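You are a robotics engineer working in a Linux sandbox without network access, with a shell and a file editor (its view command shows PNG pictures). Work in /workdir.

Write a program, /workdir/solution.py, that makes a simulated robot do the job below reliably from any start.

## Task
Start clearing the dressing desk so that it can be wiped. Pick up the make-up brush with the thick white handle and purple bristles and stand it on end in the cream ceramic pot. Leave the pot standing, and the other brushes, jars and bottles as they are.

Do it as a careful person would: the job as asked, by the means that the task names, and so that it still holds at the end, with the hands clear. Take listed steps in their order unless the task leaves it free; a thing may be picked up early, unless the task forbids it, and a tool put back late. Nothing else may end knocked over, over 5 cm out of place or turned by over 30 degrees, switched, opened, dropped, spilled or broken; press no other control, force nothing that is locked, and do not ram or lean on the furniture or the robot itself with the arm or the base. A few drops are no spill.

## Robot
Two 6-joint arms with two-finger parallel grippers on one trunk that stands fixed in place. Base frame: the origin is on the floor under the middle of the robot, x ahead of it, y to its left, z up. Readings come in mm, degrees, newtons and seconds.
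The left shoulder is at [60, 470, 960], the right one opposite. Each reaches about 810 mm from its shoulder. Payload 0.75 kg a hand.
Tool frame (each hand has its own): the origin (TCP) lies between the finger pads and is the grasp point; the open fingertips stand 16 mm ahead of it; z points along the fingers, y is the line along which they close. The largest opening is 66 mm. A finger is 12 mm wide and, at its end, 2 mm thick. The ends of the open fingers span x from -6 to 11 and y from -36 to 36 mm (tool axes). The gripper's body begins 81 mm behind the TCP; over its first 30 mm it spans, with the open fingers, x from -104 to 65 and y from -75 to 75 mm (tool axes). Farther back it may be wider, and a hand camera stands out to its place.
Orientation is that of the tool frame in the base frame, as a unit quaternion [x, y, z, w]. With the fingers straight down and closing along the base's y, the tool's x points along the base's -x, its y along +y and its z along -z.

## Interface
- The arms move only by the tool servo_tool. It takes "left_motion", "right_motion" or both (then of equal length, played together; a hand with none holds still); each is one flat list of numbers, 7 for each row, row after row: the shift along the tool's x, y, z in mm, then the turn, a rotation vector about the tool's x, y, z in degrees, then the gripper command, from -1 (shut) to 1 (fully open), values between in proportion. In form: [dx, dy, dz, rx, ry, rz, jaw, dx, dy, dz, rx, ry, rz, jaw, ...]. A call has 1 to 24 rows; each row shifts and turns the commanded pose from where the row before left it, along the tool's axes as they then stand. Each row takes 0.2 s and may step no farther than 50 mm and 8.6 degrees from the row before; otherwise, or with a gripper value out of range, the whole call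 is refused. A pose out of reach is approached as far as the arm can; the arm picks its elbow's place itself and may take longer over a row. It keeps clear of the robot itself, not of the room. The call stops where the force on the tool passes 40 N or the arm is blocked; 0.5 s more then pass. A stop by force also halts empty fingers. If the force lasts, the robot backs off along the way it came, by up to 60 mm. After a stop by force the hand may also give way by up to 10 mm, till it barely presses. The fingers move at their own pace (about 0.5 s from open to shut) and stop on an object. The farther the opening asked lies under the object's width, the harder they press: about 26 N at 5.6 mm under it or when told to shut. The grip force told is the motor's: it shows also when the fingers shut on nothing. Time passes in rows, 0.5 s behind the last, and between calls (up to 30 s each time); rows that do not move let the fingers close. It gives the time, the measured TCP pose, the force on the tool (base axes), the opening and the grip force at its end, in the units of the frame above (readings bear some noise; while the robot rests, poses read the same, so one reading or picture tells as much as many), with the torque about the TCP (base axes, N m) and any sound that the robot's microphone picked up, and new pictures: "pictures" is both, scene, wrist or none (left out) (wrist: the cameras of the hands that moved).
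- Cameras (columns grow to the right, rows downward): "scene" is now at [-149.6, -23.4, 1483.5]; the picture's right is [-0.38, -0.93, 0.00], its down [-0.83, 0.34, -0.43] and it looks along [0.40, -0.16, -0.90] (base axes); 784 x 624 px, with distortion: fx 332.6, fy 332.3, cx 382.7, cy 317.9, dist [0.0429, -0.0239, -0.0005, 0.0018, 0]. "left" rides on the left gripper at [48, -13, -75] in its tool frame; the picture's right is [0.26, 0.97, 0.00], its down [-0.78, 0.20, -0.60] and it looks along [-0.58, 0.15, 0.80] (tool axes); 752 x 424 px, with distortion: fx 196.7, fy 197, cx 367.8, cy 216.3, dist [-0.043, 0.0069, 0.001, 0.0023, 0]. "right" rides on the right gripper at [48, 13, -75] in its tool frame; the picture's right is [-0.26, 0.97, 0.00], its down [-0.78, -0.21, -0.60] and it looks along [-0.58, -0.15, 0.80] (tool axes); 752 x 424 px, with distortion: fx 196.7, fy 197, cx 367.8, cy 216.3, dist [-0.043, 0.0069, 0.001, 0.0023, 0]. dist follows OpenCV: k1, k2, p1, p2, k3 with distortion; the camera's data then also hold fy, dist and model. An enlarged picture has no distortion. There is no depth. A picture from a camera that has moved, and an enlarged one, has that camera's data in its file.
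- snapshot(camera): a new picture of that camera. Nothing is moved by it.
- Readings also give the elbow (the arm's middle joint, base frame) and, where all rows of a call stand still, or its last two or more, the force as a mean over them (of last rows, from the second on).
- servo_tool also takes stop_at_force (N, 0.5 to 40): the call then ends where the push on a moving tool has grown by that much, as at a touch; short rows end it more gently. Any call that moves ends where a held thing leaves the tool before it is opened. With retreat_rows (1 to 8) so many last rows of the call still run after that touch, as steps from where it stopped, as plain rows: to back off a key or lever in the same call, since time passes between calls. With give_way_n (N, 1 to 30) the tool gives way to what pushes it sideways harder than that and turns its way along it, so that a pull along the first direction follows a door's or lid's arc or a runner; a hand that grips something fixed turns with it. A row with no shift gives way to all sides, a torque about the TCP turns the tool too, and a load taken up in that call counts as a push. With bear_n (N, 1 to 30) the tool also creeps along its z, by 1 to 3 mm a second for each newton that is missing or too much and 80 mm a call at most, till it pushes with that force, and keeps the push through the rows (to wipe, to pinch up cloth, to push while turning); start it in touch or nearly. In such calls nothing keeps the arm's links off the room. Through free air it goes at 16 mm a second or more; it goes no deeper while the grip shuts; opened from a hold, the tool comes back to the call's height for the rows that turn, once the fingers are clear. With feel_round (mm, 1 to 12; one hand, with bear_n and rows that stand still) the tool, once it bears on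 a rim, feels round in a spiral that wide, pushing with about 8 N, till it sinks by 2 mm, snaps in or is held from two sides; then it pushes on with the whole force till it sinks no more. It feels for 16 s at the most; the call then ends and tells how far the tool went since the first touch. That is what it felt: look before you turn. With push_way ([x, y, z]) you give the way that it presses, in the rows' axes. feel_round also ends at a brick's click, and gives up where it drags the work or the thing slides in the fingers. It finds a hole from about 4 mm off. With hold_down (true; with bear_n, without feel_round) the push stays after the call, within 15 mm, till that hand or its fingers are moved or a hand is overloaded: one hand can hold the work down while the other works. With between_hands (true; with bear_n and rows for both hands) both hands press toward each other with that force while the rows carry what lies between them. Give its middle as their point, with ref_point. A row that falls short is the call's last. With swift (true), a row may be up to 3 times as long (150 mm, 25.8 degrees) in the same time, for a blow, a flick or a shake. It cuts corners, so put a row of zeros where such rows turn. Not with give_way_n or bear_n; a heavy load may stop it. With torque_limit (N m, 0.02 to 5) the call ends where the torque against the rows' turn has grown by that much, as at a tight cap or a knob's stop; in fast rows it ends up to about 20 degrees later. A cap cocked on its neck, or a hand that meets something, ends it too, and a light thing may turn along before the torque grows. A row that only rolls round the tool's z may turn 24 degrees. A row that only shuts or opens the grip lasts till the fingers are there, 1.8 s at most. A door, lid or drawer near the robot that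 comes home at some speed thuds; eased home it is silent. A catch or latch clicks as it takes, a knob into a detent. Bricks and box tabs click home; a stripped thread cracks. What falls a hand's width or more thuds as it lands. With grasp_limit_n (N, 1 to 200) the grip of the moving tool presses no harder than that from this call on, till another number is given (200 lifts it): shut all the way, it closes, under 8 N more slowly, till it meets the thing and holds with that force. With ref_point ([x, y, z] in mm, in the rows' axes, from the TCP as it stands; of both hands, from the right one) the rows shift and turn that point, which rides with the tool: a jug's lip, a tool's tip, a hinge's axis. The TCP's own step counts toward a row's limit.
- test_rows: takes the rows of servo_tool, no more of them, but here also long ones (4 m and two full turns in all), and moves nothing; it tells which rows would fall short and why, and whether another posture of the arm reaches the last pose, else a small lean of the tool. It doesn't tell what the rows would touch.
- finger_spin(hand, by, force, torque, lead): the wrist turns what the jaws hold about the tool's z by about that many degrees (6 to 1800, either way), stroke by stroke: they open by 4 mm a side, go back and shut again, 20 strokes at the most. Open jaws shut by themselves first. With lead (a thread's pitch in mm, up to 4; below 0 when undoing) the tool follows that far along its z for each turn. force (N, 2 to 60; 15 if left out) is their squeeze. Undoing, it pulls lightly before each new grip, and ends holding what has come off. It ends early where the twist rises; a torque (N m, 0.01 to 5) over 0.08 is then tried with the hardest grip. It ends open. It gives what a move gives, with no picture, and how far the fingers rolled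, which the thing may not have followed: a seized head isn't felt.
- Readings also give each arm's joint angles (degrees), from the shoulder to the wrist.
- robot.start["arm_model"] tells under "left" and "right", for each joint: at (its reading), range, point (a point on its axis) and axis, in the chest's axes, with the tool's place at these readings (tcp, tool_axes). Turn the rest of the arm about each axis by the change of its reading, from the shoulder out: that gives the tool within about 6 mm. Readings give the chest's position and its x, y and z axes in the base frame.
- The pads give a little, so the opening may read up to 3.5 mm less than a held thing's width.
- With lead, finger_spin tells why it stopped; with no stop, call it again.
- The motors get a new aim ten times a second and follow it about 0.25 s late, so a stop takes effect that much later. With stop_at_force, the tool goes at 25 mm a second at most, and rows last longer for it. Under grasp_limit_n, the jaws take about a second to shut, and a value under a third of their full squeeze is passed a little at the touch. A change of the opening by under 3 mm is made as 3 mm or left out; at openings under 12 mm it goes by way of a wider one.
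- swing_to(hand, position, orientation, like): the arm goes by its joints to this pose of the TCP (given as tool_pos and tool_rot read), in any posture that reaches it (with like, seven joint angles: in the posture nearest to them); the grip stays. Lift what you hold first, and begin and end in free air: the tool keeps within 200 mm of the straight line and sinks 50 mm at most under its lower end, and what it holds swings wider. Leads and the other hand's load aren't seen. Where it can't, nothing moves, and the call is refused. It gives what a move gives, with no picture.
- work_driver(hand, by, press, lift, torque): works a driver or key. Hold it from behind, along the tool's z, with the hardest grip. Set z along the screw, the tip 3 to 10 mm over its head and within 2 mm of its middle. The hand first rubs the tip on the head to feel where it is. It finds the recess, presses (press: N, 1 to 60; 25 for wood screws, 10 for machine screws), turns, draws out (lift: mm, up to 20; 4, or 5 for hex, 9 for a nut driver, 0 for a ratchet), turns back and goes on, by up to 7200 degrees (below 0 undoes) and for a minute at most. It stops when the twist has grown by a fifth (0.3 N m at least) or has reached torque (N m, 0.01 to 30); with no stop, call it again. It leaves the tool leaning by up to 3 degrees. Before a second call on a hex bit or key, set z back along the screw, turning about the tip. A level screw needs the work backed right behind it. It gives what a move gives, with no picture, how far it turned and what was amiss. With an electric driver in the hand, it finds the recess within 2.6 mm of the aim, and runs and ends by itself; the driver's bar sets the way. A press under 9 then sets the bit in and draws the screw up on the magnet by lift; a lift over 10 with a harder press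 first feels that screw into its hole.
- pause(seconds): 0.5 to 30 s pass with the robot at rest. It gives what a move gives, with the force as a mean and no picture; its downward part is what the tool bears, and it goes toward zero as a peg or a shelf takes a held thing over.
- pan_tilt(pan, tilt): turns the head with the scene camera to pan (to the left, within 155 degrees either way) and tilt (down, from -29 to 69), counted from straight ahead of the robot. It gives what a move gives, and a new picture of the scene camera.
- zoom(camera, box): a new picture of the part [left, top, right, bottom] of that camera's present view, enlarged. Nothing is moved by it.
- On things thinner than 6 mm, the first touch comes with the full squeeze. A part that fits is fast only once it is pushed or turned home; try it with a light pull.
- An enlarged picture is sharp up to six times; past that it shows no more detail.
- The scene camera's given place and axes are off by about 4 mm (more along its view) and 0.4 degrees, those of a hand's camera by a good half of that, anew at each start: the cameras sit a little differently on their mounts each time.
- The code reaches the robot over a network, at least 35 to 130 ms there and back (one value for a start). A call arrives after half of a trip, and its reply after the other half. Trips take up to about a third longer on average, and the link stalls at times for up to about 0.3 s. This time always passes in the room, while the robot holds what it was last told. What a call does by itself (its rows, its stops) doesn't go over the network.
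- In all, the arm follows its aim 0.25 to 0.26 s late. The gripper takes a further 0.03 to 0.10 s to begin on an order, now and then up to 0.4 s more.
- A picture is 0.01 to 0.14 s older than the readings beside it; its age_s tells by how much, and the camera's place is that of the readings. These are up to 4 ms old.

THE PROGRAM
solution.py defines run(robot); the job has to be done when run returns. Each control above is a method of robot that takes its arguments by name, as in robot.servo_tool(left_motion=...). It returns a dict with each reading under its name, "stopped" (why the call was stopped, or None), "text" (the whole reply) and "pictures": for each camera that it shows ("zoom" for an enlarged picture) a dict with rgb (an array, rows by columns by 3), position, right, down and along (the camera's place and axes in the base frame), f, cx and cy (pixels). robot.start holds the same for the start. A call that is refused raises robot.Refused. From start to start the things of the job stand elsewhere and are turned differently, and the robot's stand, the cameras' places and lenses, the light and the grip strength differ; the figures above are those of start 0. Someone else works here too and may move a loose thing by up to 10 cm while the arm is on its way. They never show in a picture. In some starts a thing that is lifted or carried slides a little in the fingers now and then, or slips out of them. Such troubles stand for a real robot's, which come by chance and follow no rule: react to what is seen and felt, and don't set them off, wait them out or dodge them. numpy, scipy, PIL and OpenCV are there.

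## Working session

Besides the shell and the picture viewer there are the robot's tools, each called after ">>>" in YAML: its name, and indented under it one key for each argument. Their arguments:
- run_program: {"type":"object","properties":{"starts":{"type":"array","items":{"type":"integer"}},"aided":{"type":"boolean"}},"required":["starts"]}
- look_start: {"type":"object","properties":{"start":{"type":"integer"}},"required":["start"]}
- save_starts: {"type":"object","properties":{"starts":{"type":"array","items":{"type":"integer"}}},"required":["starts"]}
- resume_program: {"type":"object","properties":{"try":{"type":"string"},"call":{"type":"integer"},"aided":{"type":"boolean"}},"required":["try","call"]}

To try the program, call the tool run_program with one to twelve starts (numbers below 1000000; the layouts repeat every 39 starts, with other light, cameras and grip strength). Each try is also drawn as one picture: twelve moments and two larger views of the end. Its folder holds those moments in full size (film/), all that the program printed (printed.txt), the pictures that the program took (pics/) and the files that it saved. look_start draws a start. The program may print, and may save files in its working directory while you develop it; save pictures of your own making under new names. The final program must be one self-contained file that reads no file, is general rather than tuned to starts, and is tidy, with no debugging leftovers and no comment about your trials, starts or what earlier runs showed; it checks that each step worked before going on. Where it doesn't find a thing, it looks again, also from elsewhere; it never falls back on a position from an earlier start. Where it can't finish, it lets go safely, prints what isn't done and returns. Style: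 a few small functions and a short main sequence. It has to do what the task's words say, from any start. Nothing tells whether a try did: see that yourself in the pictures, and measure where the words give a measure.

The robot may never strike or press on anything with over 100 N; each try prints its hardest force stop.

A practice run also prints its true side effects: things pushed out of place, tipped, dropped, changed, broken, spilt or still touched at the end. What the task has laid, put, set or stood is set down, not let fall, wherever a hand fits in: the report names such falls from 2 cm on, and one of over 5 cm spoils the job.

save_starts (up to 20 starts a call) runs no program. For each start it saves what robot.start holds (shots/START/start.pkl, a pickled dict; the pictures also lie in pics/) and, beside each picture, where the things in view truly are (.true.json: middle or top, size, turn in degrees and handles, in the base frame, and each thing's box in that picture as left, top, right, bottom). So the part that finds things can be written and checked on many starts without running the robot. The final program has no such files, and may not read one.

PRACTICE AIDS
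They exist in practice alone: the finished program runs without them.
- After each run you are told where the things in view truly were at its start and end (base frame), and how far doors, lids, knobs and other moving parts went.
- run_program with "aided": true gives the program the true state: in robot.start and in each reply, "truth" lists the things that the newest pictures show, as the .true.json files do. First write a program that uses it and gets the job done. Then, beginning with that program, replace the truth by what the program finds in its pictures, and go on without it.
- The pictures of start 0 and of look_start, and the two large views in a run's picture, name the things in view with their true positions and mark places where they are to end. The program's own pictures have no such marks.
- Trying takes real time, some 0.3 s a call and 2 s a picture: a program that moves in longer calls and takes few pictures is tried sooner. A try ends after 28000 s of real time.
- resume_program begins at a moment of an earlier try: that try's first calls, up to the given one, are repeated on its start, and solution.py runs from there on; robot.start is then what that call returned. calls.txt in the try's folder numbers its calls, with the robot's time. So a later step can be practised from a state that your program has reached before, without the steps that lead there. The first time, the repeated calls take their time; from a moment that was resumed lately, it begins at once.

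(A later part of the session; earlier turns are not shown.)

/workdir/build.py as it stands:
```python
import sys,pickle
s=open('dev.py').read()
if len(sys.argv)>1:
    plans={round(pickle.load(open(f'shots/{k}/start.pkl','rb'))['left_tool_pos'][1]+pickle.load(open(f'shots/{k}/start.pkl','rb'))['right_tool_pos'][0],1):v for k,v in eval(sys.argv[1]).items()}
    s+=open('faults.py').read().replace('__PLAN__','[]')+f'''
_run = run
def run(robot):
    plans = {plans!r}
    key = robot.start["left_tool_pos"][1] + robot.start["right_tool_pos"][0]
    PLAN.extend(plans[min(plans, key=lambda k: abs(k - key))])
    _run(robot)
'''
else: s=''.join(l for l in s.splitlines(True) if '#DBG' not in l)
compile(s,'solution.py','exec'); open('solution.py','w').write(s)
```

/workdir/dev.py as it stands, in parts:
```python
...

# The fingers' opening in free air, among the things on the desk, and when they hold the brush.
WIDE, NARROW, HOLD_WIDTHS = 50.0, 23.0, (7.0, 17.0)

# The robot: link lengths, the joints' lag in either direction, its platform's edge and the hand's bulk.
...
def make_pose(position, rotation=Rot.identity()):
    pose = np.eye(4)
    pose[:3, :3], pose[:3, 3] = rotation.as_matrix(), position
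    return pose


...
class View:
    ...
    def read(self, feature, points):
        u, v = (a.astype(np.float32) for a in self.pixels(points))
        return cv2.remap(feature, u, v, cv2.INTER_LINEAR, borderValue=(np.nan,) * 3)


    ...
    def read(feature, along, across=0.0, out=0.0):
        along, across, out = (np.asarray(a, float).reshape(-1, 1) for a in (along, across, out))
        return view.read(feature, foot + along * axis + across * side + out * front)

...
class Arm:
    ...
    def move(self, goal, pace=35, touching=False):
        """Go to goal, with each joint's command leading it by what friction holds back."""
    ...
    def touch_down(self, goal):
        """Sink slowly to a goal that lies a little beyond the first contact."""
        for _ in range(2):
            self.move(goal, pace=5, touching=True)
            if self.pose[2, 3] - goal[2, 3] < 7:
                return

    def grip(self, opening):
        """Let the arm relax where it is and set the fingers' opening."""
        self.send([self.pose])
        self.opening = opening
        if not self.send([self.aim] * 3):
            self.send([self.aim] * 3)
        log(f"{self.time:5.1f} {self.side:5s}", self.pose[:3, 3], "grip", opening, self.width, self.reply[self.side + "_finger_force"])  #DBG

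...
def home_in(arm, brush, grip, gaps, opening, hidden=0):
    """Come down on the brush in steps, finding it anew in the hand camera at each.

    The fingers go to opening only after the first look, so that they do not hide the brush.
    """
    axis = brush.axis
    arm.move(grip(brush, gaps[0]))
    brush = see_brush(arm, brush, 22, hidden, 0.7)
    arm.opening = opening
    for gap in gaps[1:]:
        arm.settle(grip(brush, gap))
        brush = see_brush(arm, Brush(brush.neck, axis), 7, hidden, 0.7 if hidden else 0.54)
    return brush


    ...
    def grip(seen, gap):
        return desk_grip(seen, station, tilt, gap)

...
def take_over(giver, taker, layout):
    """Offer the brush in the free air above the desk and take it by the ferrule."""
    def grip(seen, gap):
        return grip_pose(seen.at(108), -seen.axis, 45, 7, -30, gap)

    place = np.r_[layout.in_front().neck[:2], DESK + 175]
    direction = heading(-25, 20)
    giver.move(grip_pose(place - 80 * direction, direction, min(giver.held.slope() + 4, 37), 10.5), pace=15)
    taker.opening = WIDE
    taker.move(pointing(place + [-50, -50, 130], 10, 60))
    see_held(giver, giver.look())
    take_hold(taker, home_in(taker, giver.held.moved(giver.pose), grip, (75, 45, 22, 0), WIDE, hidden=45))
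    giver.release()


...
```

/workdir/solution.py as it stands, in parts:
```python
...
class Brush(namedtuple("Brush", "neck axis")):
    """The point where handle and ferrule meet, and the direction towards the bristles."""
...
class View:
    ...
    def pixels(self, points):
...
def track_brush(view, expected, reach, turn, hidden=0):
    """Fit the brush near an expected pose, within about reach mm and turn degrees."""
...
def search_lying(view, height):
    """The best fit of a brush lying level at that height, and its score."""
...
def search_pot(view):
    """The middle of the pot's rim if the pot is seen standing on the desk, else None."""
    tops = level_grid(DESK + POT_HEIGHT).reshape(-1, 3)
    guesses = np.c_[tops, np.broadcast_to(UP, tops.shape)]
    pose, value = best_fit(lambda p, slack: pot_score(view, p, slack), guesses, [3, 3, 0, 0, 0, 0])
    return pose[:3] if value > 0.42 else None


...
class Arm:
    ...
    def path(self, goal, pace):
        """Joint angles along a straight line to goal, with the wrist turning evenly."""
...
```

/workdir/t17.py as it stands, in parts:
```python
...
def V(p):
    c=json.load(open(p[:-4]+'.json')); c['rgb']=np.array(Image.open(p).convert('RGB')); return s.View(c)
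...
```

```bash
cd /workdir && python3 - <<'E'
s=open('dev.py').read()
a='''        for _ in range(2):
            self.move(goal, pace=5, touching=True)
            if self.pose[2, 3] - goal[2, 3] < 7:
                return
'''
assert s.count(a)==1
s=s.replace(a,'''        self.move(goal, pace=5, touching=True)
''')
open('dev.py','w').write(s)
E
python3 build.py; diff solution_027.py solution.py; md5sum solution.py
```

```text
439,442c439
<         for _ in range(2):
<             self.move(goal, pace=5, touching=True)
<             if self.pose[2, 3] - goal[2, 3] < 7:
<                 return
---
>         self.move(goal, pace=5, touching=True)
76c9de32a8f2272365a77b8f6cd1ae2b  solution.py
```

>>> run_program:
  starts: [917820,961232]
  aided: false

```text
start 917820: the program ran to its end; ended at 74 s after 56 calls; force stops 0; side effects: none; picture: runs/029_start917820/film.png
truly, at the start (base frame, mm): blush brush middle [431.0, -28.0, 757.0], turned 160.0 degrees; brush pot middle [274.0, -145.0, 798.0], turned -19.0 degrees; lotion pump middle [483.0, -88.0, 907.0], slid to -0.0 (shut 0.0, open 9.0); face powder jar lid middle [426.0, 34.0, 791.0], turned -100.0 degrees; toner cap middle [468.0, -167.0, 903.0], turned -90.0 degrees; cleansing balm jar lid middle [448.0, 107.0, 790.0], turned -90.0 degrees; face powder jar middle [426.0, 34.0, 769.0], turned -100.0 degrees; lotion pump bottle middle [481.0, -88.0, 822.0], turned -90.0 degrees; lip brush middle [345.0, -17.0, 753.0], turned 153.0 degrees; eyeliner pen middle [291.0, 99.0, 754.0], turned -34.0 degrees; powder brush middle [368.0, 150.0, 757.0], turned 120.0 degrees; cleansing balm jar middle [448.0, 107.0, 767.0], turned -90.0 degrees; face cream jar lid middle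 [446.0, 180.0, 793.0], turned -70.0 degrees; tissue pack middle [506.0, -412.0, 1144.0], turned -89.0 degrees; eyeliner pen cap middle [257.0, 119.0, 754.0], turned -30.0 degrees; toner bottle middle [468.0, -167.0, 827.0], turned -90.0 degrees
truly, at the end (base frame, mm): blush brush middle [289.0, -140.0, 825.0], turned 63.0 degrees; brush pot middle [274.0, -145.0, 798.0], turned -19.0 degrees; toner cap middle [468.0, -167.0, 903.0], turned -90.0 degrees; tissue pack middle [506.0, -412.0, 1144.0], turned -89.0 degrees; lip liner middle [321.0, 240.0, 754.0], turned -173.0 degrees; lip balm middle [349.0, 285.0, 757.0], turned -174.0 degrees; eyeliner brush middle [354.0, 333.0, 753.0], turned -37.0 degrees; lip liner cap middle [354.0, 245.0, 754.0], turned -172.0 degrees; lip balm cap middle [373.0, 290.0, 757.0], turned -169.0 degrees; foundation cap middle [442.0, 233.0, 804.0], turned -84.0 degrees; eyebrow brush middle [399.0, 269.0, 756.0], turned -85.0 degrees; eyeshadow brush middle [392.0, 335.0, 755.0], turned 157.0 degrees; eyebrow pencil cap middle [355.0, 427.0, 755.0], turned 54.0 degrees; eyeliner pen cap middle [257.0, 119.0, 754.0], turned -30.0 degrees; face cream jar lid middle [446.0, 180.0, 793.0], turned -70.0 degrees; eyebrow pencil middle [382.0, 412.0, 755.0], turned 58.0 degrees
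truly, parts that move: lotion pump slides from 0 (shut) to 9 (open) mm: -0 at the start, -0 to -0 on the way, -0 at the end
The brush stands in the pot.

start 961232: the program ran to its end; ended at 73 s after 58 calls; force stops 0; side effects: none; picture: runs/029_start961232/film.png
truly, at the start (base frame, mm): blush brush middle [431.0, -79.0, 757.0], turned 160.0 degrees; brush pot middle [230.0, -224.0, 798.0], turned 85.0 degrees; tissue pack middle [506.0, -462.0, 1144.0], turned -89.0 degrees; toner cap middle [468.0, -217.0, 903.0], turned -90.0 degrees; eyebrow pencil cap middle [355.0, 377.0, 755.0], turned 54.0 degrees; night cream tub middle [500.0, -400.0, 1365.0], turned -90.0 degrees; eyebrow pencil middle [382.0, 362.0, 755.0], turned 58.0 degrees; lotion pump middle [483.0, -139.0, 907.0], slid to -0.0 (shut 0.0, open 9.0); lid middle [500.0, -400.0, 1388.0], turned -90.0 degrees; eyeliner brush middle [354.0, 283.0, 753.0], turned -37.0 degrees; eyeshadow brush middle [392.0, 285.0, 755.0], turned 157.0 degrees; pencil drawer middle [250.0, 391.0, 691.0], slid to 68.0 (shut 0.0, open 190.0); toner bottle middle [468.0, -217.0, 827.0], turned -90.0 degrees; lip balm middle [349.0, 235.0, 757.0], turned -174.0 degrees; tea tree oil bottle middle [500.0, -500.0, 1380.0], turned -90.0 degrees; lip balm cap middle [373.0, 239.0, 757.0], turned -169.0 degrees
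truly, at the end (base frame, mm): blush brush middle [244.0, -223.0, 825.0], turned 135.0 degrees; brush pot middle [230.0, -224.0, 798.0], turned 85.0 degrees; toner cap middle [468.0, -217.0, 903.0], turned -90.0 degrees; eyeliner brush middle [354.0, 283.0, 753.0], turned -37.0 degrees; lip balm middle [349.0, 235.0, 757.0], turned -174.0 degrees; lotion pump middle [483.0, -139.0, 907.0], slid to -0.0 (shut 0.0, open 9.0); lip liner middle [321.0, 190.0, 754.0], turned -173.0 degrees; tissue pack middle [506.0, -462.0, 1144.0], turned -89.0 degrees; eyebrow pencil cap middle [355.0, 377.0, 755.0], turned 54.0 degrees; lip balm cap middle [373.0, 239.0, 757.0], turned -169.0 degrees; toner bottle middle [468.0, -217.0, 827.0], turned -90.0 degrees; lip liner cap middle [354.0, 195.0, 754.0], turned -172.0 degrees; eyebrow pencil middle [382.0, 362.0, 755.0], turned 58.0 degrees; eyeshadow brush middle [392.0, 285.0, 755.0], turned 157.0 degrees; foundation cap middle [442.0, 183.0, 804.0], turned -84.0 degrees; eyebrow brush middle [399.0, 219.0, 756.0], turned -85.0 degrees
truly, parts that move: lotion pump slides from 0 (shut) to 9 (open) mm: -0 at the start, -0 to -0 on the way, -0 at the end; pencil drawer slides from 0 (shut) to 190 (open) mm: 68 at the start, 68 to 68 on the way, 68 at the end
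The brush stands in the pot.
```

>>> run_program:
  starts: [161803,141421,173205,223606,264575,360555,412310,479583,538516,608276,781024,994987]
  aided: false

```text
start 161803: the program ran to its end; ended at 73 s after 57 calls; force stops 0; side effects: none; picture: runs/030_start161803/film.png
truly, at the start (base frame, mm): blush brush middle [431.0, 21.0, 757.0], turned 160.0 degrees; brush pot middle [361.0, -124.0, 798.0], turned -47.0 degrees; lotion pump middle [483.0, -39.0, 907.0], slid to -0.0 (shut 0.0, open 9.0); toner cap middle [468.0, -117.0, 903.0], turned -90.0 degrees; face powder jar lid middle [426.0, 84.0, 791.0], turned -100.0 degrees; cleansing balm jar lid middle [448.0, 156.0, 790.0], turned -90.0 degrees; tissue pack middle [506.0, -362.0, 1144.0], turned -89.0 degrees; face powder jar middle [426.0, 84.0, 769.0], turned -100.0 degrees; lip brush middle [345.0, 33.0, 753.0], turned 153.0 degrees; eyeliner pen middle [291.0, 149.0, 754.0], turned -34.0 degrees; lotion pump bottle middle [481.0, -38.0, 822.0], turned -90.0 degrees; powder brush middle [368.0, 200.0, 757.0], turned 120.0 degrees; cleansing balm jar middle [448.0, 156.0, 767.0], turned -90.0 degrees; face cream jar lid middle [446.0, 230.0, 793.0], turned -70.0 degrees; eyeliner pen cap middle [257.0, 169.0, 754.0], turned -30.0 degrees; foundation cap middle [442.0, 283.0, 804.0], turned -84.0 degrees
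truly, at the end (base frame, mm): blush brush middle [376.0, -127.0, 825.0], turned -139.0 degrees; brush pot middle [361.0, -124.0, 798.0], turned -47.0 degrees; tissue pack middle [506.0, -362.0, 1144.0], turned -89.0 degrees; lip liner middle [321.0, 290.0, 754.0], turned -173.0 degrees; lip balm middle [349.0, 335.0, 757.0], turned -174.0 degrees; lip liner cap middle [354.0, 295.0, 754.0], turned -172.0 degrees; foundation cap middle [442.0, 283.0, 804.0], turned -84.0 degrees; toner cap middle [468.0, -117.0, 903.0], turned -90.0 degrees; eyeliner pen cap middle [257.0, 169.0, 754.0], turned -30.0 degrees; lip balm cap middle [373.0, 339.0, 757.0], turned -169.0 degrees; eyeliner brush middle [354.0, 383.0, 753.0], turned -37.0 degrees; eyebrow brush middle [399.0, 319.0, 756.0], turned -85.0 degrees; face cream jar lid middle [446.0, 230.0, 793.0], turned -70.0 degrees; eyeliner pen middle [291.0, 149.0, 754.0], turned -34.0 degrees; foundation bottle middle [442.0, 283.0, 777.0], turned -84.0 degrees; eyeshadow brush middle [392.0, 385.0, 755.0], turned 157.0 degrees
truly, parts that move: lotion pump slides from 0 (shut) to 9 (open) mm: -0 at the start, -0 to -0 on the way, -0 at the end
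The brush stands in the pot.

start 141421: the program ran to its end; ended at 70 s after 58 calls; force stops 0; side effects: none; picture: runs/030_start141421/film.png
truly, at the start (base frame, mm): blush brush middle [481.0, -29.0, 757.0], turned 160.0 degrees; brush pot middle [296.0, -126.0, 798.0], turned 64.0 degrees; face powder jar lid middle [476.0, 34.0, 791.0], turned -100.0 degrees; eyeliner pen middle [341.0, 99.0, 754.0], turned -34.0 degrees; eyeliner pen cap middle [307.0, 119.0, 754.0], turned -30.0 degrees; cleansing balm jar lid middle [498.0, 106.0, 790.0], turned -90.0 degrees; lotion pump middle [533.0, -89.0, 907.0], slid to -0.0 (shut 0.0, open 9.0); powder brush middle [418.0, 150.0, 757.0], turned 120.0 degrees; face cream jar lid middle [496.0, 180.0, 793.0], turned -70.0 degrees; face powder jar middle [476.0, 34.0, 769.0], turned -100.0 degrees; foundation cap middle [492.0, 233.0, 804.0], turned -84.0 degrees; lip brush middle [395.0, -17.0, 753.0], turned 153.0 degrees; cleansing balm jar middle [498.0, 106.0, 767.0], turned -90.0 degrees; face cream jar middle [496.0, 180.0, 770.0], turned -70.0 degrees; lip liner middle [371.0, 240.0, 754.0], turned -173.0 degrees; lip liner cap middle [404.0, 245.0, 754.0], turned -172.0 degrees
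truly, at the end (base frame, mm): blush brush middle [322.0, -133.0, 834.0], turned 147.0 degrees; brush pot middle [296.0, -126.0, 798.0], turned 64.0 degrees; lip liner middle [371.0, 240.0, 754.0], turned -173.0 degrees; lip balm middle [399.0, 285.0, 757.0], turned -174.0 degrees; toner cap middle [518.0, -167.0, 903.0], turned -90.0 degrees; eyeliner brush middle [404.0, 333.0, 753.0], turned -37.0 degrees; lip liner cap middle [404.0, 245.0, 754.0], turned -172.0 degrees; tissue pack middle [556.0, -412.0, 1144.0], turned -89.0 degrees; lip balm cap middle [423.0, 289.0, 757.0], turned -169.0 degrees; eyeliner pen cap middle [307.0, 119.0, 754.0], turned -30.0 degrees; foundation cap middle [492.0, 233.0, 804.0], turned -84.0 degrees; eyebrow brush middle [449.0, 269.0, 756.0], turned -85.0 degrees; eyebrow pencil cap middle [405.0, 427.0, 755.0], turned 54.0 degrees; eyeshadow brush middle [442.0, 335.0, 755.0], turned 157.0 degrees; eyebrow pencil middle [432.0, 412.0, 755.0], turned 58.0 degrees; eyeliner pen middle [341.0, 99.0, 754.0], turned -34.0 degrees
truly, parts that move: lotion pump slides from 0 (shut) to 9 (open) mm: -0 at the start, -0 to -0 on the way, -0 at the end
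The brush stands in the pot.

start 173205: the program ran to its end; ended at 85 s after 66 calls; force stops 0; side effects: none; picture: runs/030_start173205/film.png
truly, at the start (base frame, mm): blush brush middle [481.0, 21.0, 757.0], turned 160.0 degrees; brush pot middle [307.0, -112.0, 798.0], turned 0.0 degrees; toner cap middle [518.0, -117.0, 903.0], turned -90.0 degrees; lotion pump middle [533.0, -39.0, 907.0], slid to -0.0 (shut 0.0, open 9.0); face powder jar lid middle [476.0, 84.0, 791.0], turned -100.0 degrees; lip brush middle [395.0, 33.0, 753.0], turned 153.0 degrees; eyeliner pen middle [341.0, 149.0, 754.0], turned -34.0 degrees; face powder jar middle [476.0, 84.0, 769.0], turned -100.0 degrees; toner bottle middle [518.0, -117.0, 827.0], turned -90.0 degrees; cleansing balm jar lid middle [498.0, 156.0, 790.0], turned -90.0 degrees; eyeliner pen cap middle [307.0, 169.0, 754.0], turned -30.0 degrees; lotion pump bottle middle [531.0, -38.0, 822.0], turned -90.0 degrees; powder brush middle [418.0, 200.0, 757.0], turned 120.0 degrees; cleansing balm jar middle [498.0, 156.0, 767.0], turned -90.0 degrees; face cream jar lid middle [496.0, 230.0, 793.0], turned -70.0 degrees; tissue pack middle [556.0, -362.0, 1144.0], turned -89.0 degrees
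truly, at the end (base frame, mm): blush brush middle [320.0, -118.0, 825.0], turned 139.0 degrees; brush pot middle [307.0, -112.0, 798.0], turned 0.0 degrees; lip liner middle [371.0, 290.0, 754.0], turned -173.0 degrees; eyeliner pen cap middle [307.0, 169.0, 754.0], turned -30.0 degrees; lip balm middle [399.0, 335.0, 757.0], turned -174.0 degrees; lip liner cap middle [404.0, 295.0, 754.0], turned -172.0 degrees; tissue pack middle [556.0, -362.0, 1144.0], turned -89.0 degrees; eyeliner brush middle [404.0, 383.0, 753.0], turned -37.0 degrees; lip balm cap middle [423.0, 339.0, 757.0], turned -169.0 degrees; eyeliner pen middle [341.0, 149.0, 754.0], turned -34.0 degrees; foundation cap middle [492.0, 283.0, 804.0], turned -84.0 degrees; eyebrow brush middle [449.0, 319.0, 756.0], turned -85.0 degrees; toner cap middle [518.0, -117.0, 903.0], turned -90.0 degrees; face cream jar lid middle [496.0, 230.0, 793.0], turned -70.0 degrees; powder brush middle [418.0, 200.0, 757.0], turned 120.0 degrees; eyeshadow brush middle [442.0, 385.0, 755.0], turned 157.0 degrees
truly, parts that move: lotion pump slides from 0 (shut) to 9 (open) mm: -0 at the start, -0 to -0 on the way, -0 at the end
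Setback: the brush is not where it was
The brush stands in the pot.

start 223606: the program ran to its end; ended at 74 s after 57 calls; force stops 0; side effects: none; picture: runs/030_start223606/film.png
truly, at the start (base frame, mm): blush brush middle [431.0, -79.0, 757.0], turned 160.0 degrees; brush pot middle [255.0, -178.0, 798.0], turned 40.0 degrees; lotion pump middle [483.0, -139.0, 907.0], slid to -0.0 (shut 0.0, open 9.0); toner cap middle [468.0, -217.0, 903.0], turned -90.0 degrees; tissue pack middle [506.0, -462.0, 1144.0], turned -89.0 degrees; face powder jar lid middle [426.0, -16.0, 791.0], turned -100.0 degrees; eyeliner pen middle [291.0, 49.0, 754.0], turned -34.0 degrees; eyeliner pen cap middle [257.0, 69.0, 754.0], turned -30.0 degrees; cleansing balm jar lid middle [448.0, 56.0, 790.0], turned -90.0 degrees; lip brush middle [345.0, -67.0, 753.0], turned 153.0 degrees; face powder jar middle [426.0, -16.0, 769.0], turned -100.0 degrees; powder brush middle [368.0, 100.0, 757.0], turned 120.0 degrees; face cream jar lid middle [446.0, 130.0, 793.0], turned -70.0 degrees; cleansing balm jar middle [448.0, 56.0, 767.0], turned -90.0 degrees; lotion pump bottle middle [481.0, -138.0, 822.0], turned -90.0 degrees; foundation cap middle [442.0, 183.0, 804.0], turned -84.0 degrees
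truly, at the end (base frame, mm): blush brush middle [269.0, -173.0, 825.0], turned 91.0 degrees; brush pot middle [255.0, -178.0, 798.0], turned 40.0 degrees; toner cap middle [468.0, -217.0, 903.0], turned -90.0 degrees; lip balm middle [349.0, 235.0, 757.0], turned -174.0 degrees; eyeliner brush middle [354.0, 283.0, 753.0], turned -37.0 degrees; lip liner middle [321.0, 190.0, 754.0], turned -173.0 degrees; lotion pump middle [483.0, -139.0, 907.0], slid to -0.0 (shut 0.0, open 9.0); lip balm cap middle [373.0, 239.0, 757.0], turned -169.0 degrees; tissue pack middle [506.0, -462.0, 1144.0], turned -89.0 degrees; eyebrow pencil cap middle [355.0, 377.0, 755.0], turned 54.0 degrees; lip liner cap middle [354.0, 195.0, 754.0], turned -172.0 degrees; toner bottle middle [468.0, -217.0, 827.0], turned -90.0 degrees; foundation cap middle [442.0, 183.0, 804.0], turned -84.0 degrees; eyeshadow brush middle [392.0, 285.0, 755.0], turned 157.0 degrees; eyebrow pencil middle [382.0, 362.0, 755.0], turned 58.0 degrees; eyebrow brush middle [399.0, 219.0, 756.0], turned -85.0 degrees
truly, parts that move: lotion pump slides from 0 (shut) to 9 (open) mm: -0 at the start, -0 to -0 on the way, -0 at the end
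The brush stands in the pot.

start 264575: the program ran to its end; ended at 79 s after 62 calls; force stops 0; side effects: none; picture: runs/030_start264575/film.png
truly, at the start (base frame, mm): blush brush middle [431.0, -78.0, 757.0], turned 160.0 degrees; brush pot middle [230.0, -224.0, 798.0], turned 85.0 degrees; tissue pack middle [506.0, -462.0, 1144.0], turned -89.0 degrees; curtain middle [511.0, 515.0, 1209.0], its own corners [[548.0, 649.0, 770.0], [597.0, 350.0, 767.0], [590.0, 290.0, 1900.0], [559.0, 700.0, 1900.0]], 5% lying open; toner cap middle [468.0, -217.0, 903.0], turned -90.0 degrees; eyebrow pencil cap middle [355.0, 377.0, 755.0], turned 54.0 degrees; eyebrow pencil middle [382.0, 362.0, 755.0], turned 58.0 degrees; lotion pump middle [483.0, -138.0, 907.0], slid to -0.0 (shut 0.0, open 9.0); toner bottle middle [468.0, -217.0, 827.0], turned -90.0 degrees; eyeshadow brush middle [392.0, 285.0, 755.0], turned 157.0 degrees; eyeliner brush middle [354.0, 283.0, 753.0], turned -37.0 degrees; foundation cap middle [442.0, 183.0, 804.0], turned -84.0 degrees; lip balm cap middle [373.0, 240.0, 757.0], turned -169.0 degrees; lip balm middle [349.0, 235.0, 757.0], turned -174.0 degrees; eyebrow brush middle [399.0, 219.0, 756.0], turned -85.0 degrees; lotion pump bottle middle [481.0, -138.0, 822.0], turned -90.0 degrees
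truly, at the end (base frame, mm): blush brush middle [246.0, -224.0, 825.0], turned -161.0 degrees; brush pot middle [230.0, -224.0, 798.0], turned 85.0 degrees; toner cap middle [468.0, -217.0, 903.0], turned -90.0 degrees; eyeliner brush middle [354.0, 283.0, 753.0], turned -37.0 degrees; lip balm middle [349.0, 235.0, 757.0], turned -174.0 degrees; lotion pump middle [483.0, -138.0, 907.0], slid to -0.0 (shut 0.0, open 9.0); lip liner middle [321.0, 190.0, 754.0], turned -173.0 degrees; tissue pack middle [506.0, -462.0, 1144.0], turned -89.0 degrees; eyebrow pencil cap middle [355.0, 377.0, 755.0], turned 54.0 degrees; lip balm cap middle [373.0, 240.0, 757.0], turned -169.0 degrees; toner bottle middle [468.0, -217.0, 827.0], turned -90.0 degrees; lip liner cap middle [354.0, 195.0, 754.0], turned -172.0 degrees; eyebrow pencil middle [382.0, 362.0, 755.0], turned 58.0 degrees; eyeshadow brush middle [392.0, 285.0, 755.0], turned 157.0 degrees; foundation cap middle [442.0, 183.0, 804.0], turned -84.0 degrees; eyebrow brush middle [399.0, 219.0, 756.0], turned -85.0 degrees
truly, parts that move: lotion pump slides from 0 (shut) to 9 (open) mm: -0 at the start, -0 to -0 on the way, -0 at the end
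The brush stands in the pot.

start 360555: the program ran to its end; ended at 72 s after 58 calls; force stops 0; side effects: none; picture: runs/030_start360555/film.png
truly, at the start (base frame, mm): blush brush middle [481.0, 21.0, 757.0], turned 160.0 degrees; brush pot middle [416.0, -127.0, 798.0], turned 135.0 degrees; eyeliner pen middle [341.0, 149.0, 754.0], turned -34.0 degrees; face powder jar lid middle [476.0, 84.0, 791.0], turned -100.0 degrees; lotion pump middle [533.0, -39.0, 907.0], slid to -0.0 (shut 0.0, open 9.0); eyeliner pen cap middle [307.0, 169.0, 754.0], turned -30.0 degrees; cleansing balm jar lid middle [498.0, 156.0, 790.0], turned -90.0 degrees; powder brush middle [418.0, 200.0, 757.0], turned 120.0 degrees; lip brush middle [395.0, 33.0, 753.0], turned 153.0 degrees; face powder jar middle [476.0, 84.0, 769.0], turned -100.0 degrees; toner cap middle [518.0, -117.0, 903.0], turned -90.0 degrees; face cream jar lid middle [496.0, 230.0, 793.0], turned -70.0 degrees; tissue pack middle [556.0, -362.0, 1144.0], turned -89.0 degrees; cleansing balm jar middle [498.0, 156.0, 767.0], turned -90.0 degrees; foundation cap middle [492.0, 283.0, 804.0], turned -84.0 degrees; lip liner middle [371.0, 290.0, 754.0], turned -173.0 degrees
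truly, at the end (base frame, mm): blush brush middle [431.0, -123.0, 825.0], turned 108.0 degrees; brush pot middle [416.0, -127.0, 798.0], turned 135.0 degrees; lip liner middle [371.0, 290.0, 754.0], turned -173.0 degrees; eyeliner pen cap middle [307.0, 169.0, 754.0], turned -30.0 degrees; lip balm middle [399.0, 335.0, 757.0], turned -174.0 degrees; tissue pack middle [556.0, -362.0, 1144.0], turned -89.0 degrees; lip liner cap middle [404.0, 295.0, 754.0], turned -172.0 degrees; eyeliner pen middle [341.0, 149.0, 754.0], turned -34.0 degrees; eyeliner brush middle [404.0, 383.0, 753.0], turned -37.0 degrees; lip balm cap middle [423.0, 339.0, 757.0], turned -169.0 degrees; foundation cap middle [492.0, 283.0, 804.0], turned -84.0 degrees; eyebrow brush middle [449.0, 319.0, 756.0], turned -85.0 degrees; toner cap middle [518.0, -117.0, 903.0], turned -90.0 degrees; face cream jar lid middle [496.0, 230.0, 793.0], turned -70.0 degrees; powder brush middle [418.0, 200.0, 757.0], turned 120.0 degrees; eyeshadow brush middle [442.0, 385.0, 755.0], turned 157.0 degrees
truly, parts that move: lotion pump slides from 0 (shut) to 9 (open) mm: -0 at the start, -0 to -0 on the way, -0 at the end
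The brush stands in the pot.

start 412310: the program ran to its end; ended at 71 s after 58 calls; force stops 0; side effects: none; picture: runs/030_start412310/film.png
truly, at the start (base frame, mm): blush brush middle [431.0, 21.0, 757.0], turned 160.0 degrees; brush pot middle [258.0, -97.0, 798.0], turned 112.0 degrees; toner cap middle [468.0, -117.0, 903.0], turned -90.0 degrees; face powder jar lid middle [426.0, 84.0, 791.0], turned -100.0 degrees; lotion pump middle [483.0, -39.0, 907.0], slid to -0.0 (shut 0.0, open 9.0); cleansing balm jar lid middle [448.0, 156.0, 790.0], turned -90.0 degrees; eyeliner pen middle [291.0, 149.0, 754.0], turned -34.0 degrees; tissue pack middle [506.0, -362.0, 1144.0], turned -89.0 degrees; face cream jar lid middle [446.0, 230.0, 793.0], turned -70.0 degrees; powder brush middle [368.0, 200.0, 757.0], turned 120.0 degrees; face powder jar middle [426.0, 84.0, 769.0], turned -100.0 degrees; eyeliner pen cap middle [257.0, 169.0, 754.0], turned -30.0 degrees; cleansing balm jar middle [448.0, 156.0, 767.0], turned -90.0 degrees; foundation cap middle [442.0, 283.0, 804.0], turned -84.0 degrees; lip brush middle [345.0, 33.0, 753.0], turned 153.0 degrees; face cream jar middle [446.0, 230.0, 770.0], turned -70.0 degrees
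truly, at the end (base frame, mm): blush brush middle [273.0, -100.0, 825.0], turned 71.0 degrees; brush pot middle [258.0, -97.0, 798.0], turned 112.0 degrees; tissue pack middle [506.0, -362.0, 1144.0], turned -89.0 degrees; lip liner middle [321.0, 290.0, 754.0], turned -173.0 degrees; lip balm middle [349.0, 335.0, 757.0], turned -174.0 degrees; lip liner cap middle [354.0, 295.0, 754.0], turned -172.0 degrees; foundation cap middle [442.0, 283.0, 804.0], turned -84.0 degrees; eyeliner pen cap middle [257.0, 169.0, 754.0], turned -30.0 degrees; toner cap middle [468.0, -117.0, 903.0], turned -90.0 degrees; lip balm cap middle [373.0, 339.0, 757.0], turned -169.0 degrees; eyeliner brush middle [354.0, 383.0, 753.0], turned -37.0 degrees; eyebrow brush middle [399.0, 319.0, 756.0], turned -85.0 degrees; face cream jar lid middle [446.0, 230.0, 793.0], turned -70.0 degrees; eyeliner pen middle [291.0, 149.0, 754.0], turned -34.0 degrees; foundation bottle middle [442.0, 283.0, 777.0], turned -84.0 degrees; powder brush middle [368.0, 200.0, 757.0], turned 120.0 degrees
truly, parts that move: lotion pump slides from 0 (shut) to 9 (open) mm: -0 at the start, -0 to -0 on the way, -0 at the end
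The brush stands in the pot.

start 479583: the program ran to its end; ended at 75 s after 56 calls; force stops 0; side effects: none; picture: runs/030_start479583/film.png
truly, at the start (base frame, mm): blush brush middle [481.0, 21.0, 757.0], turned 160.0 degrees; brush pot middle [416.0, -127.0, 798.0], turned 135.0 degrees; tissue pack middle [556.0, -362.0, 1144.0], turned -89.0 degrees; toner cap middle [518.0, -117.0, 903.0], turned -90.0 degrees; lotion pump middle [533.0, -39.0, 907.0], slid to -0.0 (shut 0.0, open 9.0); eyeliner pen cap middle [307.0, 169.0, 754.0], turned -30.0 degrees; eyeliner pen middle [341.0, 149.0, 754.0], turned -34.0 degrees; face powder jar lid middle [476.0, 84.0, 791.0], turned -100.0 degrees; lip brush middle [395.0, 33.0, 753.0], turned 153.0 degrees; powder brush middle [418.0, 200.0, 757.0], turned 120.0 degrees; face powder jar middle [476.0, 84.0, 769.0], turned -100.0 degrees; cleansing balm jar lid middle [498.0, 156.0, 790.0], turned -90.0 degrees; toner bottle middle [518.0, -117.0, 827.0], turned -90.0 degrees; lotion pump bottle middle [531.0, -38.0, 822.0], turned -90.0 degrees; face cream jar lid middle [496.0, 230.0, 793.0], turned -70.0 degrees; cleansing balm jar middle [498.0, 156.0, 767.0], turned -90.0 degrees
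truly, at the end (base frame, mm): blush brush middle [430.0, -125.0, 825.0], turned 84.0 degrees; brush pot middle [416.0, -127.0, 798.0], turned 135.0 degrees; lip liner middle [371.0, 290.0, 754.0], turned -173.0 degrees; eyeliner pen cap middle [307.0, 169.0, 754.0], turned -30.0 degrees; lip balm middle [399.0, 335.0, 757.0], turned -174.0 degrees; tissue pack middle [556.0, -362.0, 1144.0], turned -89.0 degrees; lip liner cap middle [404.0, 295.0, 754.0], turned -172.0 degrees; eyeliner brush middle [404.0, 383.0, 753.0], turned -37.0 degrees; lip balm cap middle [423.0, 339.0, 757.0], turned -169.0 degrees; eyeliner pen middle [341.0, 149.0, 754.0], turned -34.0 degrees; foundation cap middle [492.0, 283.0, 804.0], turned -84.0 degrees; eyebrow brush middle [449.0, 319.0, 756.0], turned -85.0 degrees; toner cap middle [518.0, -117.0, 903.0], turned -90.0 degrees; face cream jar lid middle [496.0, 230.0, 793.0], turned -70.0 degrees; powder brush middle [418.0, 200.0, 757.0], turned 120.0 degrees; eyeshadow brush middle [442.0, 385.0, 755.0], turned 157.0 degrees
truly, parts that move: lotion pump slides from 0 (shut) to 9 (open) mm: -0 at the start, -0 to -0 on the way, -0 at the end
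The brush stands in the pot.

start 538516: the program ran to its end; ended at 73 s after 60 calls; force stops 0; side effects: none; picture: runs/030_start538516/film.png
truly, at the start (base frame, mm): blush brush middle [531.0, 21.0, 757.0], turned 160.0 degrees; brush pot middle [338.0, -126.0, 798.0], turned 66.0 degrees; eyeliner pen cap middle [357.0, 169.0, 754.0], turned -30.0 degrees; eyeliner pen middle [391.0, 149.0, 754.0], turned -34.0 degrees; face powder jar lid middle [526.0, 84.0, 791.0], turned -100.0 degrees; powder brush middle [468.0, 199.0, 757.0], turned 120.0 degrees; lip brush middle [445.0, 33.0, 753.0], turned 153.0 degrees; cleansing balm jar lid middle [548.0, 156.0, 790.0], turned -90.0 degrees; lotion pump middle [583.0, -39.0, 907.0], slid to -0.0 (shut 0.0, open 9.0); toner cap middle [568.0, -117.0, 903.0], turned -90.0 degrees; face powder jar middle [526.0, 84.0, 769.0], turned -100.0 degrees; lip liner middle [421.0, 290.0, 754.0], turned -173.0 degrees; face cream jar lid middle [546.0, 230.0, 793.0], turned -70.0 degrees; cleansing balm jar middle [548.0, 156.0, 767.0], turned -90.0 degrees; foundation cap middle [542.0, 283.0, 804.0], turned -84.0 degrees; tissue pack middle [606.0, -362.0, 1144.0], turned -89.0 degrees
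truly, at the end (base frame, mm): blush brush middle [352.0, -122.0, 825.0], turned 96.0 degrees; brush pot middle [338.0, -126.0, 798.0], turned 66.0 degrees; eyeliner pen cap middle [357.0, 169.0, 754.0], turned -30.0 degrees; lip liner middle [421.0, 290.0, 754.0], turned -173.0 degrees; lip balm middle [449.0, 335.0, 757.0], turned -174.0 degrees; eyeliner pen middle [391.0, 149.0, 754.0], turned -34.0 degrees; lip liner cap middle [454.0, 295.0, 754.0], turned -172.0 degrees; tissue pack middle [606.0, -362.0, 1144.0], turned -89.0 degrees; eyeliner brush middle [454.0, 383.0, 753.0], turned -37.0 degrees; lip balm cap middle [473.0, 339.0, 757.0], turned -169.0 degrees; eyebrow brush middle [499.0, 319.0, 756.0], turned -85.0 degrees; foundation cap middle [542.0, 283.0, 804.0], turned -84.0 degrees; toner cap middle [568.0, -117.0, 903.0], turned -90.0 degrees; powder brush middle [468.0, 199.0, 757.0], turned 120.0 degrees; face cream jar lid middle [546.0, 230.0, 793.0], turned -70.0 degrees; eyeshadow brush middle [492.0, 385.0, 755.0], turned 157.0 degrees
truly, parts that move: lotion pump slides from 0 (shut) to 9 (open) mm: -0 at the start, -0 to -0 on the way, -0 at the end
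The brush stands in the pot.

start 608276: the program ran to its end; ended at 70 s after 57 calls; force stops 0; side effects: none; picture: runs/030_start608276/film.png
truly, at the start (base frame, mm): blush brush middle [431.0, -79.0, 757.0], turned 160.0 degrees; brush pot middle [326.0, -229.0, 798.0], turned -40.0 degrees; lotion pump middle [483.0, -139.0, 907.0], slid to -0.0 (shut 0.0, open 9.0); toner cap middle [468.0, -217.0, 903.0], turned -90.0 degrees; face powder jar lid middle [426.0, -16.0, 791.0], turned -100.0 degrees; tissue pack middle [506.0, -462.0, 1144.0], turned -89.0 degrees; eyeliner pen middle [291.0, 49.0, 754.0], turned -34.0 degrees; lip brush middle [345.0, -67.0, 753.0], turned 153.0 degrees; eyeliner pen cap middle [257.0, 69.0, 754.0], turned -30.0 degrees; cleansing balm jar lid middle [448.0, 56.0, 790.0], turned -90.0 degrees; face powder jar middle [426.0, -16.0, 769.0], turned -100.0 degrees; powder brush middle [368.0, 100.0, 757.0], turned 120.0 degrees; lotion pump bottle middle [481.0, -138.0, 822.0], turned -90.0 degrees; cleansing balm jar middle [448.0, 56.0, 767.0], turned -90.0 degrees; face cream jar lid middle [446.0, 130.0, 793.0], turned -70.0 degrees; foundation cap middle [442.0, 183.0, 804.0], turned -84.0 degrees
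truly, at the end (base frame, mm): blush brush middle [339.0, -221.0, 825.0], turned 54.0 degrees; brush pot middle [326.0, -229.0, 798.0], turned -40.0 degrees; toner cap middle [468.0, -217.0, 903.0], turned -90.0 degrees; eyeliner brush middle [354.0, 283.0, 753.0], turned -37.0 degrees; lip balm middle [349.0, 235.0, 757.0], turned -174.0 degrees; lip liner middle [321.0, 190.0, 754.0], turned -173.0 degrees; eyebrow pencil cap middle [355.0, 377.0, 755.0], turned 54.0 degrees; lotion pump middle [483.0, -139.0, 907.0], slid to -0.0 (shut 0.0, open 9.0); lip balm cap middle [373.0, 239.0, 757.0], turned -169.0 degrees; tissue pack middle [506.0, -462.0, 1144.0], turned -89.0 degrees; lip liner cap middle [354.0, 195.0, 754.0], turned -172.0 degrees; eyebrow pencil middle [382.0, 362.0, 755.0], turned 58.0 degrees; toner bottle middle [468.0, -217.0, 827.0], turned -90.0 degrees; eyeshadow brush middle [392.0, 285.0, 755.0], turned 157.0 degrees; foundation cap middle [442.0, 183.0, 804.0], turned -84.0 degrees; eyebrow brush middle [399.0, 219.0, 756.0], turned -85.0 degrees
truly, parts that move: lotion pump slides from 0 (shut) to 9 (open) mm: -0 at the start, -0 to -0 on the way, -0 at the end
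The brush stands in the pot.

start 781024: the program ran to its end; ended at 73 s after 58 calls; force stops 0; side effects: none; picture: runs/030_start781024/film.png
truly, at the start (base frame, mm): blush brush middle [481.0, -29.0, 757.0], turned 160.0 degrees; brush pot middle [337.0, -141.0, 798.0], turned 19.0 degrees; toner cap middle [518.0, -167.0, 903.0], turned -90.0 degrees; lotion pump middle [533.0, -89.0, 907.0], slid to -0.0 (shut 0.0, open 9.0); face powder jar lid middle [476.0, 34.0, 791.0], turned -100.0 degrees; eyeliner pen middle [341.0, 99.0, 754.0], turned -34.0 degrees; tissue pack middle [556.0, -412.0, 1144.0], turned -89.0 degrees; eyeliner pen cap middle [307.0, 119.0, 754.0], turned -30.0 degrees; cleansing balm jar lid middle [498.0, 106.0, 790.0], turned -90.0 degrees; powder brush middle [418.0, 150.0, 757.0], turned 120.0 degrees; face powder jar middle [476.0, 34.0, 769.0], turned -100.0 degrees; lip brush middle [395.0, -17.0, 753.0], turned 153.0 degrees; face cream jar lid middle [496.0, 180.0, 793.0], turned -70.0 degrees; cleansing balm jar middle [498.0, 106.0, 767.0], turned -90.0 degrees; toner bottle middle [518.0, -167.0, 827.0], turned -90.0 degrees; foundation cap middle [492.0, 233.0, 804.0], turned -84.0 degrees
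truly, at the end (base frame, mm): blush brush middle [352.0, -142.0, 825.0], turned 113.0 degrees; brush pot middle [337.0, -141.0, 798.0], turned 19.0 degrees; lip liner middle [371.0, 240.0, 754.0], turned -173.0 degrees; lip balm middle [399.0, 285.0, 757.0], turned -174.0 degrees; toner cap middle [518.0, -167.0, 903.0], turned -90.0 degrees; eyeliner brush middle [404.0, 333.0, 753.0], turned -37.0 degrees; lip liner cap middle [404.0, 245.0, 754.0], turned -172.0 degrees; lip balm cap middle [423.0, 289.0, 757.0], turned -169.0 degrees; eyeliner pen cap middle [307.0, 119.0, 754.0], turned -30.0 degrees; tissue pack middle [556.0, -412.0, 1144.0], turned -89.0 degrees; foundation cap middle [492.0, 233.0, 804.0], turned -84.0 degrees; eyebrow brush middle [449.0, 269.0, 756.0], turned -85.0 degrees; eyebrow pencil cap middle [405.0, 427.0, 755.0], turned 54.0 degrees; eyeshadow brush middle [442.0, 335.0, 755.0], turned 157.0 degrees; eyeliner pen middle [341.0, 99.0, 754.0], turned -34.0 degrees; eyebrow pencil middle [432.0, 412.0, 755.0], turned 58.0 degrees
truly, parts that move: lotion pump slides from 0 (shut) to 9 (open) mm: -0 at the start, -0 to -0 on the way, -0 at the end
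The brush stands in the pot.

start 994987: the program ran to its end; ended at 69 s after 57 calls; force stops 0; side effects: none; picture: runs/030_start994987/film.png
truly, at the start (base frame, mm): blush brush middle [431.0, -79.0, 757.0], turned 160.0 degrees; brush pot middle [255.0, -178.0, 798.0], turned 40.0 degrees; lotion pump middle [483.0, -139.0, 907.0], slid to -0.0 (shut 0.0, open 9.0); face powder jar lid middle [426.0, -16.0, 791.0], turned -100.0 degrees; toner cap middle [468.0, -217.0, 903.0], turned -90.0 degrees; tissue pack middle [506.0, -462.0, 1144.0], turned -89.0 degrees; eyeliner pen middle [291.0, 49.0, 754.0], turned -34.0 degrees; eyeliner pen cap middle [257.0, 69.0, 754.0], turned -30.0 degrees; cleansing balm jar lid middle [448.0, 56.0, 790.0], turned -90.0 degrees; lip brush middle [345.0, -67.0, 753.0], turned 153.0 degrees; face powder jar middle [426.0, -16.0, 769.0], turned -100.0 degrees; powder brush middle [368.0, 100.0, 757.0], turned 120.0 degrees; face cream jar lid middle [446.0, 130.0, 793.0], turned -70.0 degrees; cleansing balm jar middle [448.0, 56.0, 767.0], turned -90.0 degrees; lotion pump bottle middle [481.0, -138.0, 822.0], turned -90.0 degrees; foundation cap middle [442.0, 183.0, 804.0], turned -84.0 degrees
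truly, at the end (base frame, mm): blush brush middle [269.0, -170.0, 825.0], turned 71.0 degrees; brush pot middle [255.0, -178.0, 798.0], turned 40.0 degrees; toner cap middle [468.0, -217.0, 903.0], turned -90.0 degrees; lip balm middle [349.0, 235.0, 757.0], turned -174.0 degrees; eyeliner brush middle [354.0, 283.0, 753.0], turned -37.0 degrees; lotion pump middle [483.0, -139.0, 907.0], slid to -0.0 (shut 0.0, open 9.0); lip liner middle [321.0, 190.0, 754.0], turned -173.0 degrees; tissue pack middle [506.0, -462.0, 1144.0], turned -89.0 degrees; lip balm cap middle [373.0, 239.0, 757.0], turned -169.0 degrees; eyebrow pencil cap middle [355.0, 377.0, 755.0], turned 54.0 degrees; toner bottle middle [468.0, -217.0, 827.0], turned -90.0 degrees; lip liner cap middle [354.0, 195.0, 754.0], turned -172.0 degrees; foundation cap middle [442.0, 183.0, 804.0], turned -84.0 degrees; eyeshadow brush middle [392.0, 285.0, 755.0], turned 157.0 degrees; eyebrow pencil middle [382.0, 362.0, 755.0], turned 58.0 degrees; eyebrow brush middle [399.0, 219.0, 756.0], turned -85.0 degrees
truly, parts that move: lotion pump slides from 0 (shut) to 9 (open) mm: -0 at the start, -0 to -0 on the way, -0 at the end
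The brush stands in the pot.
```

```bash
cd /workdir && d=runs/030_start173205; ls $d/pics/*.png | xargs -n1 basename | tr '\n' ' '; echo; cat > t18.py <<'E'
from t17 import *
d='runs/030_start173205'
ps=sorted(glob.glob(d+'/pics/*.png'))
z=[p for p in ps if 'zoom' in p][0]
b0,val=s.search_lying(V(z),s.DESK); b=b0; tiles=[]; first=True
for p in ps:
    if p<=z: continue
    if 'zoom' in p: b=b0; first=True; print('survey'); continue
    if 'left' not in p or len(tiles)>=6: continue
    f,val=s.track_brush(V(p),b,22 if first else 7,8); print(os.path.basename(p),round(val,2),f.neck); b=s.Brush(f.neck,b0.axis); first=False
    im=Image.open(p).convert('RGB').crop((226,0,526,260)).resize((225,195)); ImageDraw.Draw(im).text((3,3),f'{os.path.basename(p)} {val:.2f}',fill='yellow'); tiles.append(im)
ends=[]
for r in sorted(glob.glob('runs/029_*')+glob.glob('runs/030_*')):
    zz=sorted(glob.glob(r+'/pics/*zoom.png'))[-1]; v=V(zz); u,w=v.pixels(s.search_pot(v))
    im=Image.open(zz).convert('RGB').crop((int(u)-90,int(w)-120,int(u)+90,int(w)+110)).resize((192,245)); ImageDraw.Draw(im).text((3,3),r[14:],fill='yellow'); ends.append(im)
m=Image.new('RGB',(1350,195+490))
for i,t in enumerate(tiles): m.paste(t,(225*i,0))
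for i,t in enumerate(ends): m.paste(t,(192*(i%7),195+245*(i//7)))
m.save('pics/chk030.png')
E
python3 t18.py; md5sum solution.py runs/030_start173205/solution.py
```

```text
000_left.png 000_right.png 000_scene.png 003_right.png 007_left.png 008_scene.png 009_zoom.png 014_left.png 017_left.png 019_left.png 029_left.png 032_right.png 037_left.png 039_right.png 044_right.png 048_right.png 050_right.png 063_right.png 065_right.png 070_right.png 079_scene.png 080_zoom.png 
014_left.png 0.85 [487.   2. 765.]
017_left.png 0.83 [478.  -4. 764.]
019_left.png 0.68 [475.  -7. 763.]
029_left.png 0.41 [487.  12. 770.]
037_left.png 0.48 [491.  12. 772.]
survey
76c9de32a8f2272365a77b8f6cd1ae2b  solution.py
76c9de32a8f2272365a77b8f6cd1ae2b  runs/030_start173205/solution.py
```

View /workdir/pics/chk030.png

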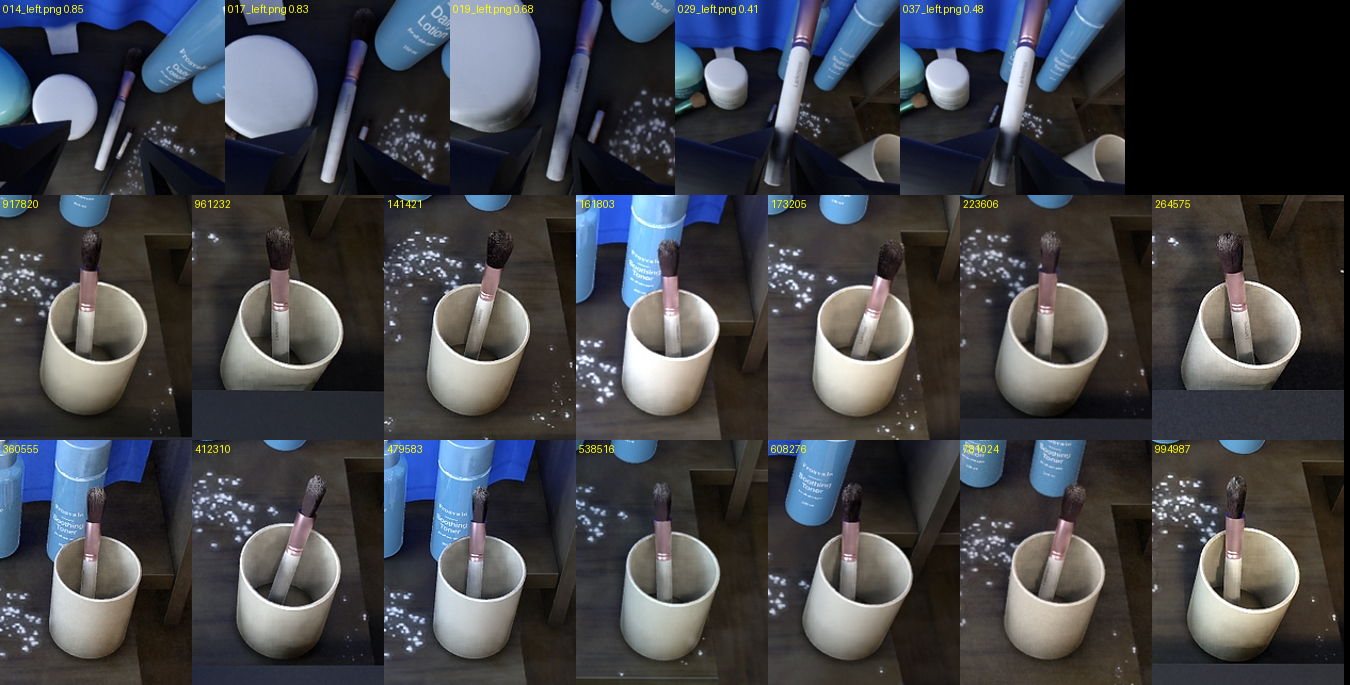

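```bash
cd /workdir && python3 - <<'E'
from PIL import Image
d='runs/030_start173205/pics/'
m=Image.new('RGB',(1000,380))
for i,n in enumerate(('032_right','039_right')): m.paste(Image.open(d+n+'.png').convert('RGB').crop((176,0,576,304)).resize((500,380)),(500*i,0))
m.save('pics/chk173205.png')
E
```

```text
(no output)
```

View /workdir/pics/chk173205.png

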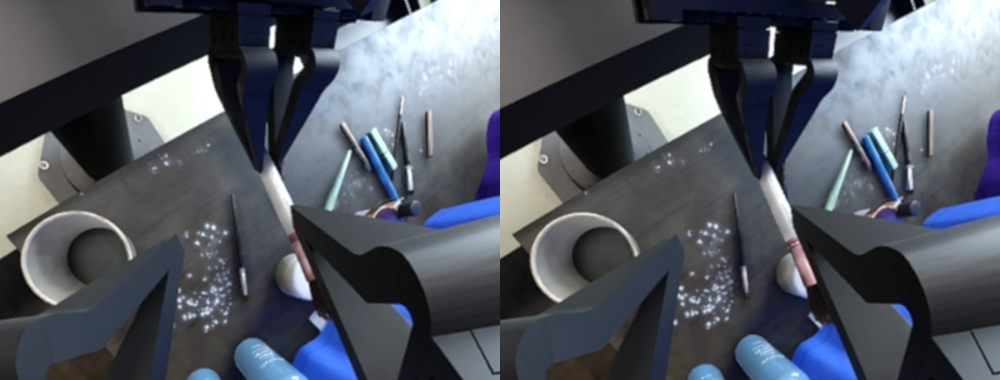

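```bash
cd /workdir && cp dev.py dev_030.py && cp solution.py solution_030.py && python3 - <<'E'
s=open('dev.py').read()
def rep(a,b):
    global s
    assert s.count(a)==1,(a,s.count(a))
    s=s.replace(a,b)
rep('''    The fingers go to opening only after the first look, so that they do not hide the brush.
    """
    axis = brush.axis
    arm.move(grip(brush, gaps[0]))
''','''    So that no finger hides it, the first look is from a little aside and the fingers narrow to opening only then.
    """
    axis = brush.axis
    arm.move(grip(brush, gaps[0]) @ make_pose([0, -12 * arm.sign, 0]))
''')
rep('''    taker.opening = WIDE
''','''    taker.opening = FULL
''')
rep('''# The fingers' opening in free air, among the things on the desk, and when they hold the brush.
WIDE, NARROW, HOLD_WIDTHS = 50.0, 23.0, (7.0, 17.0)
''','''# The fingers' opening: at most, near the brush in free air, among the things on the desk, and when they hold it.
FULL, WIDE, NARROW, HOLD_WIDTHS = 66.0, 50.0, 23.0, (7.0, 17.0)
''')
open('dev.py','w').write(s)
E
cp dev.py solution.py
```

```text
(no output)
```

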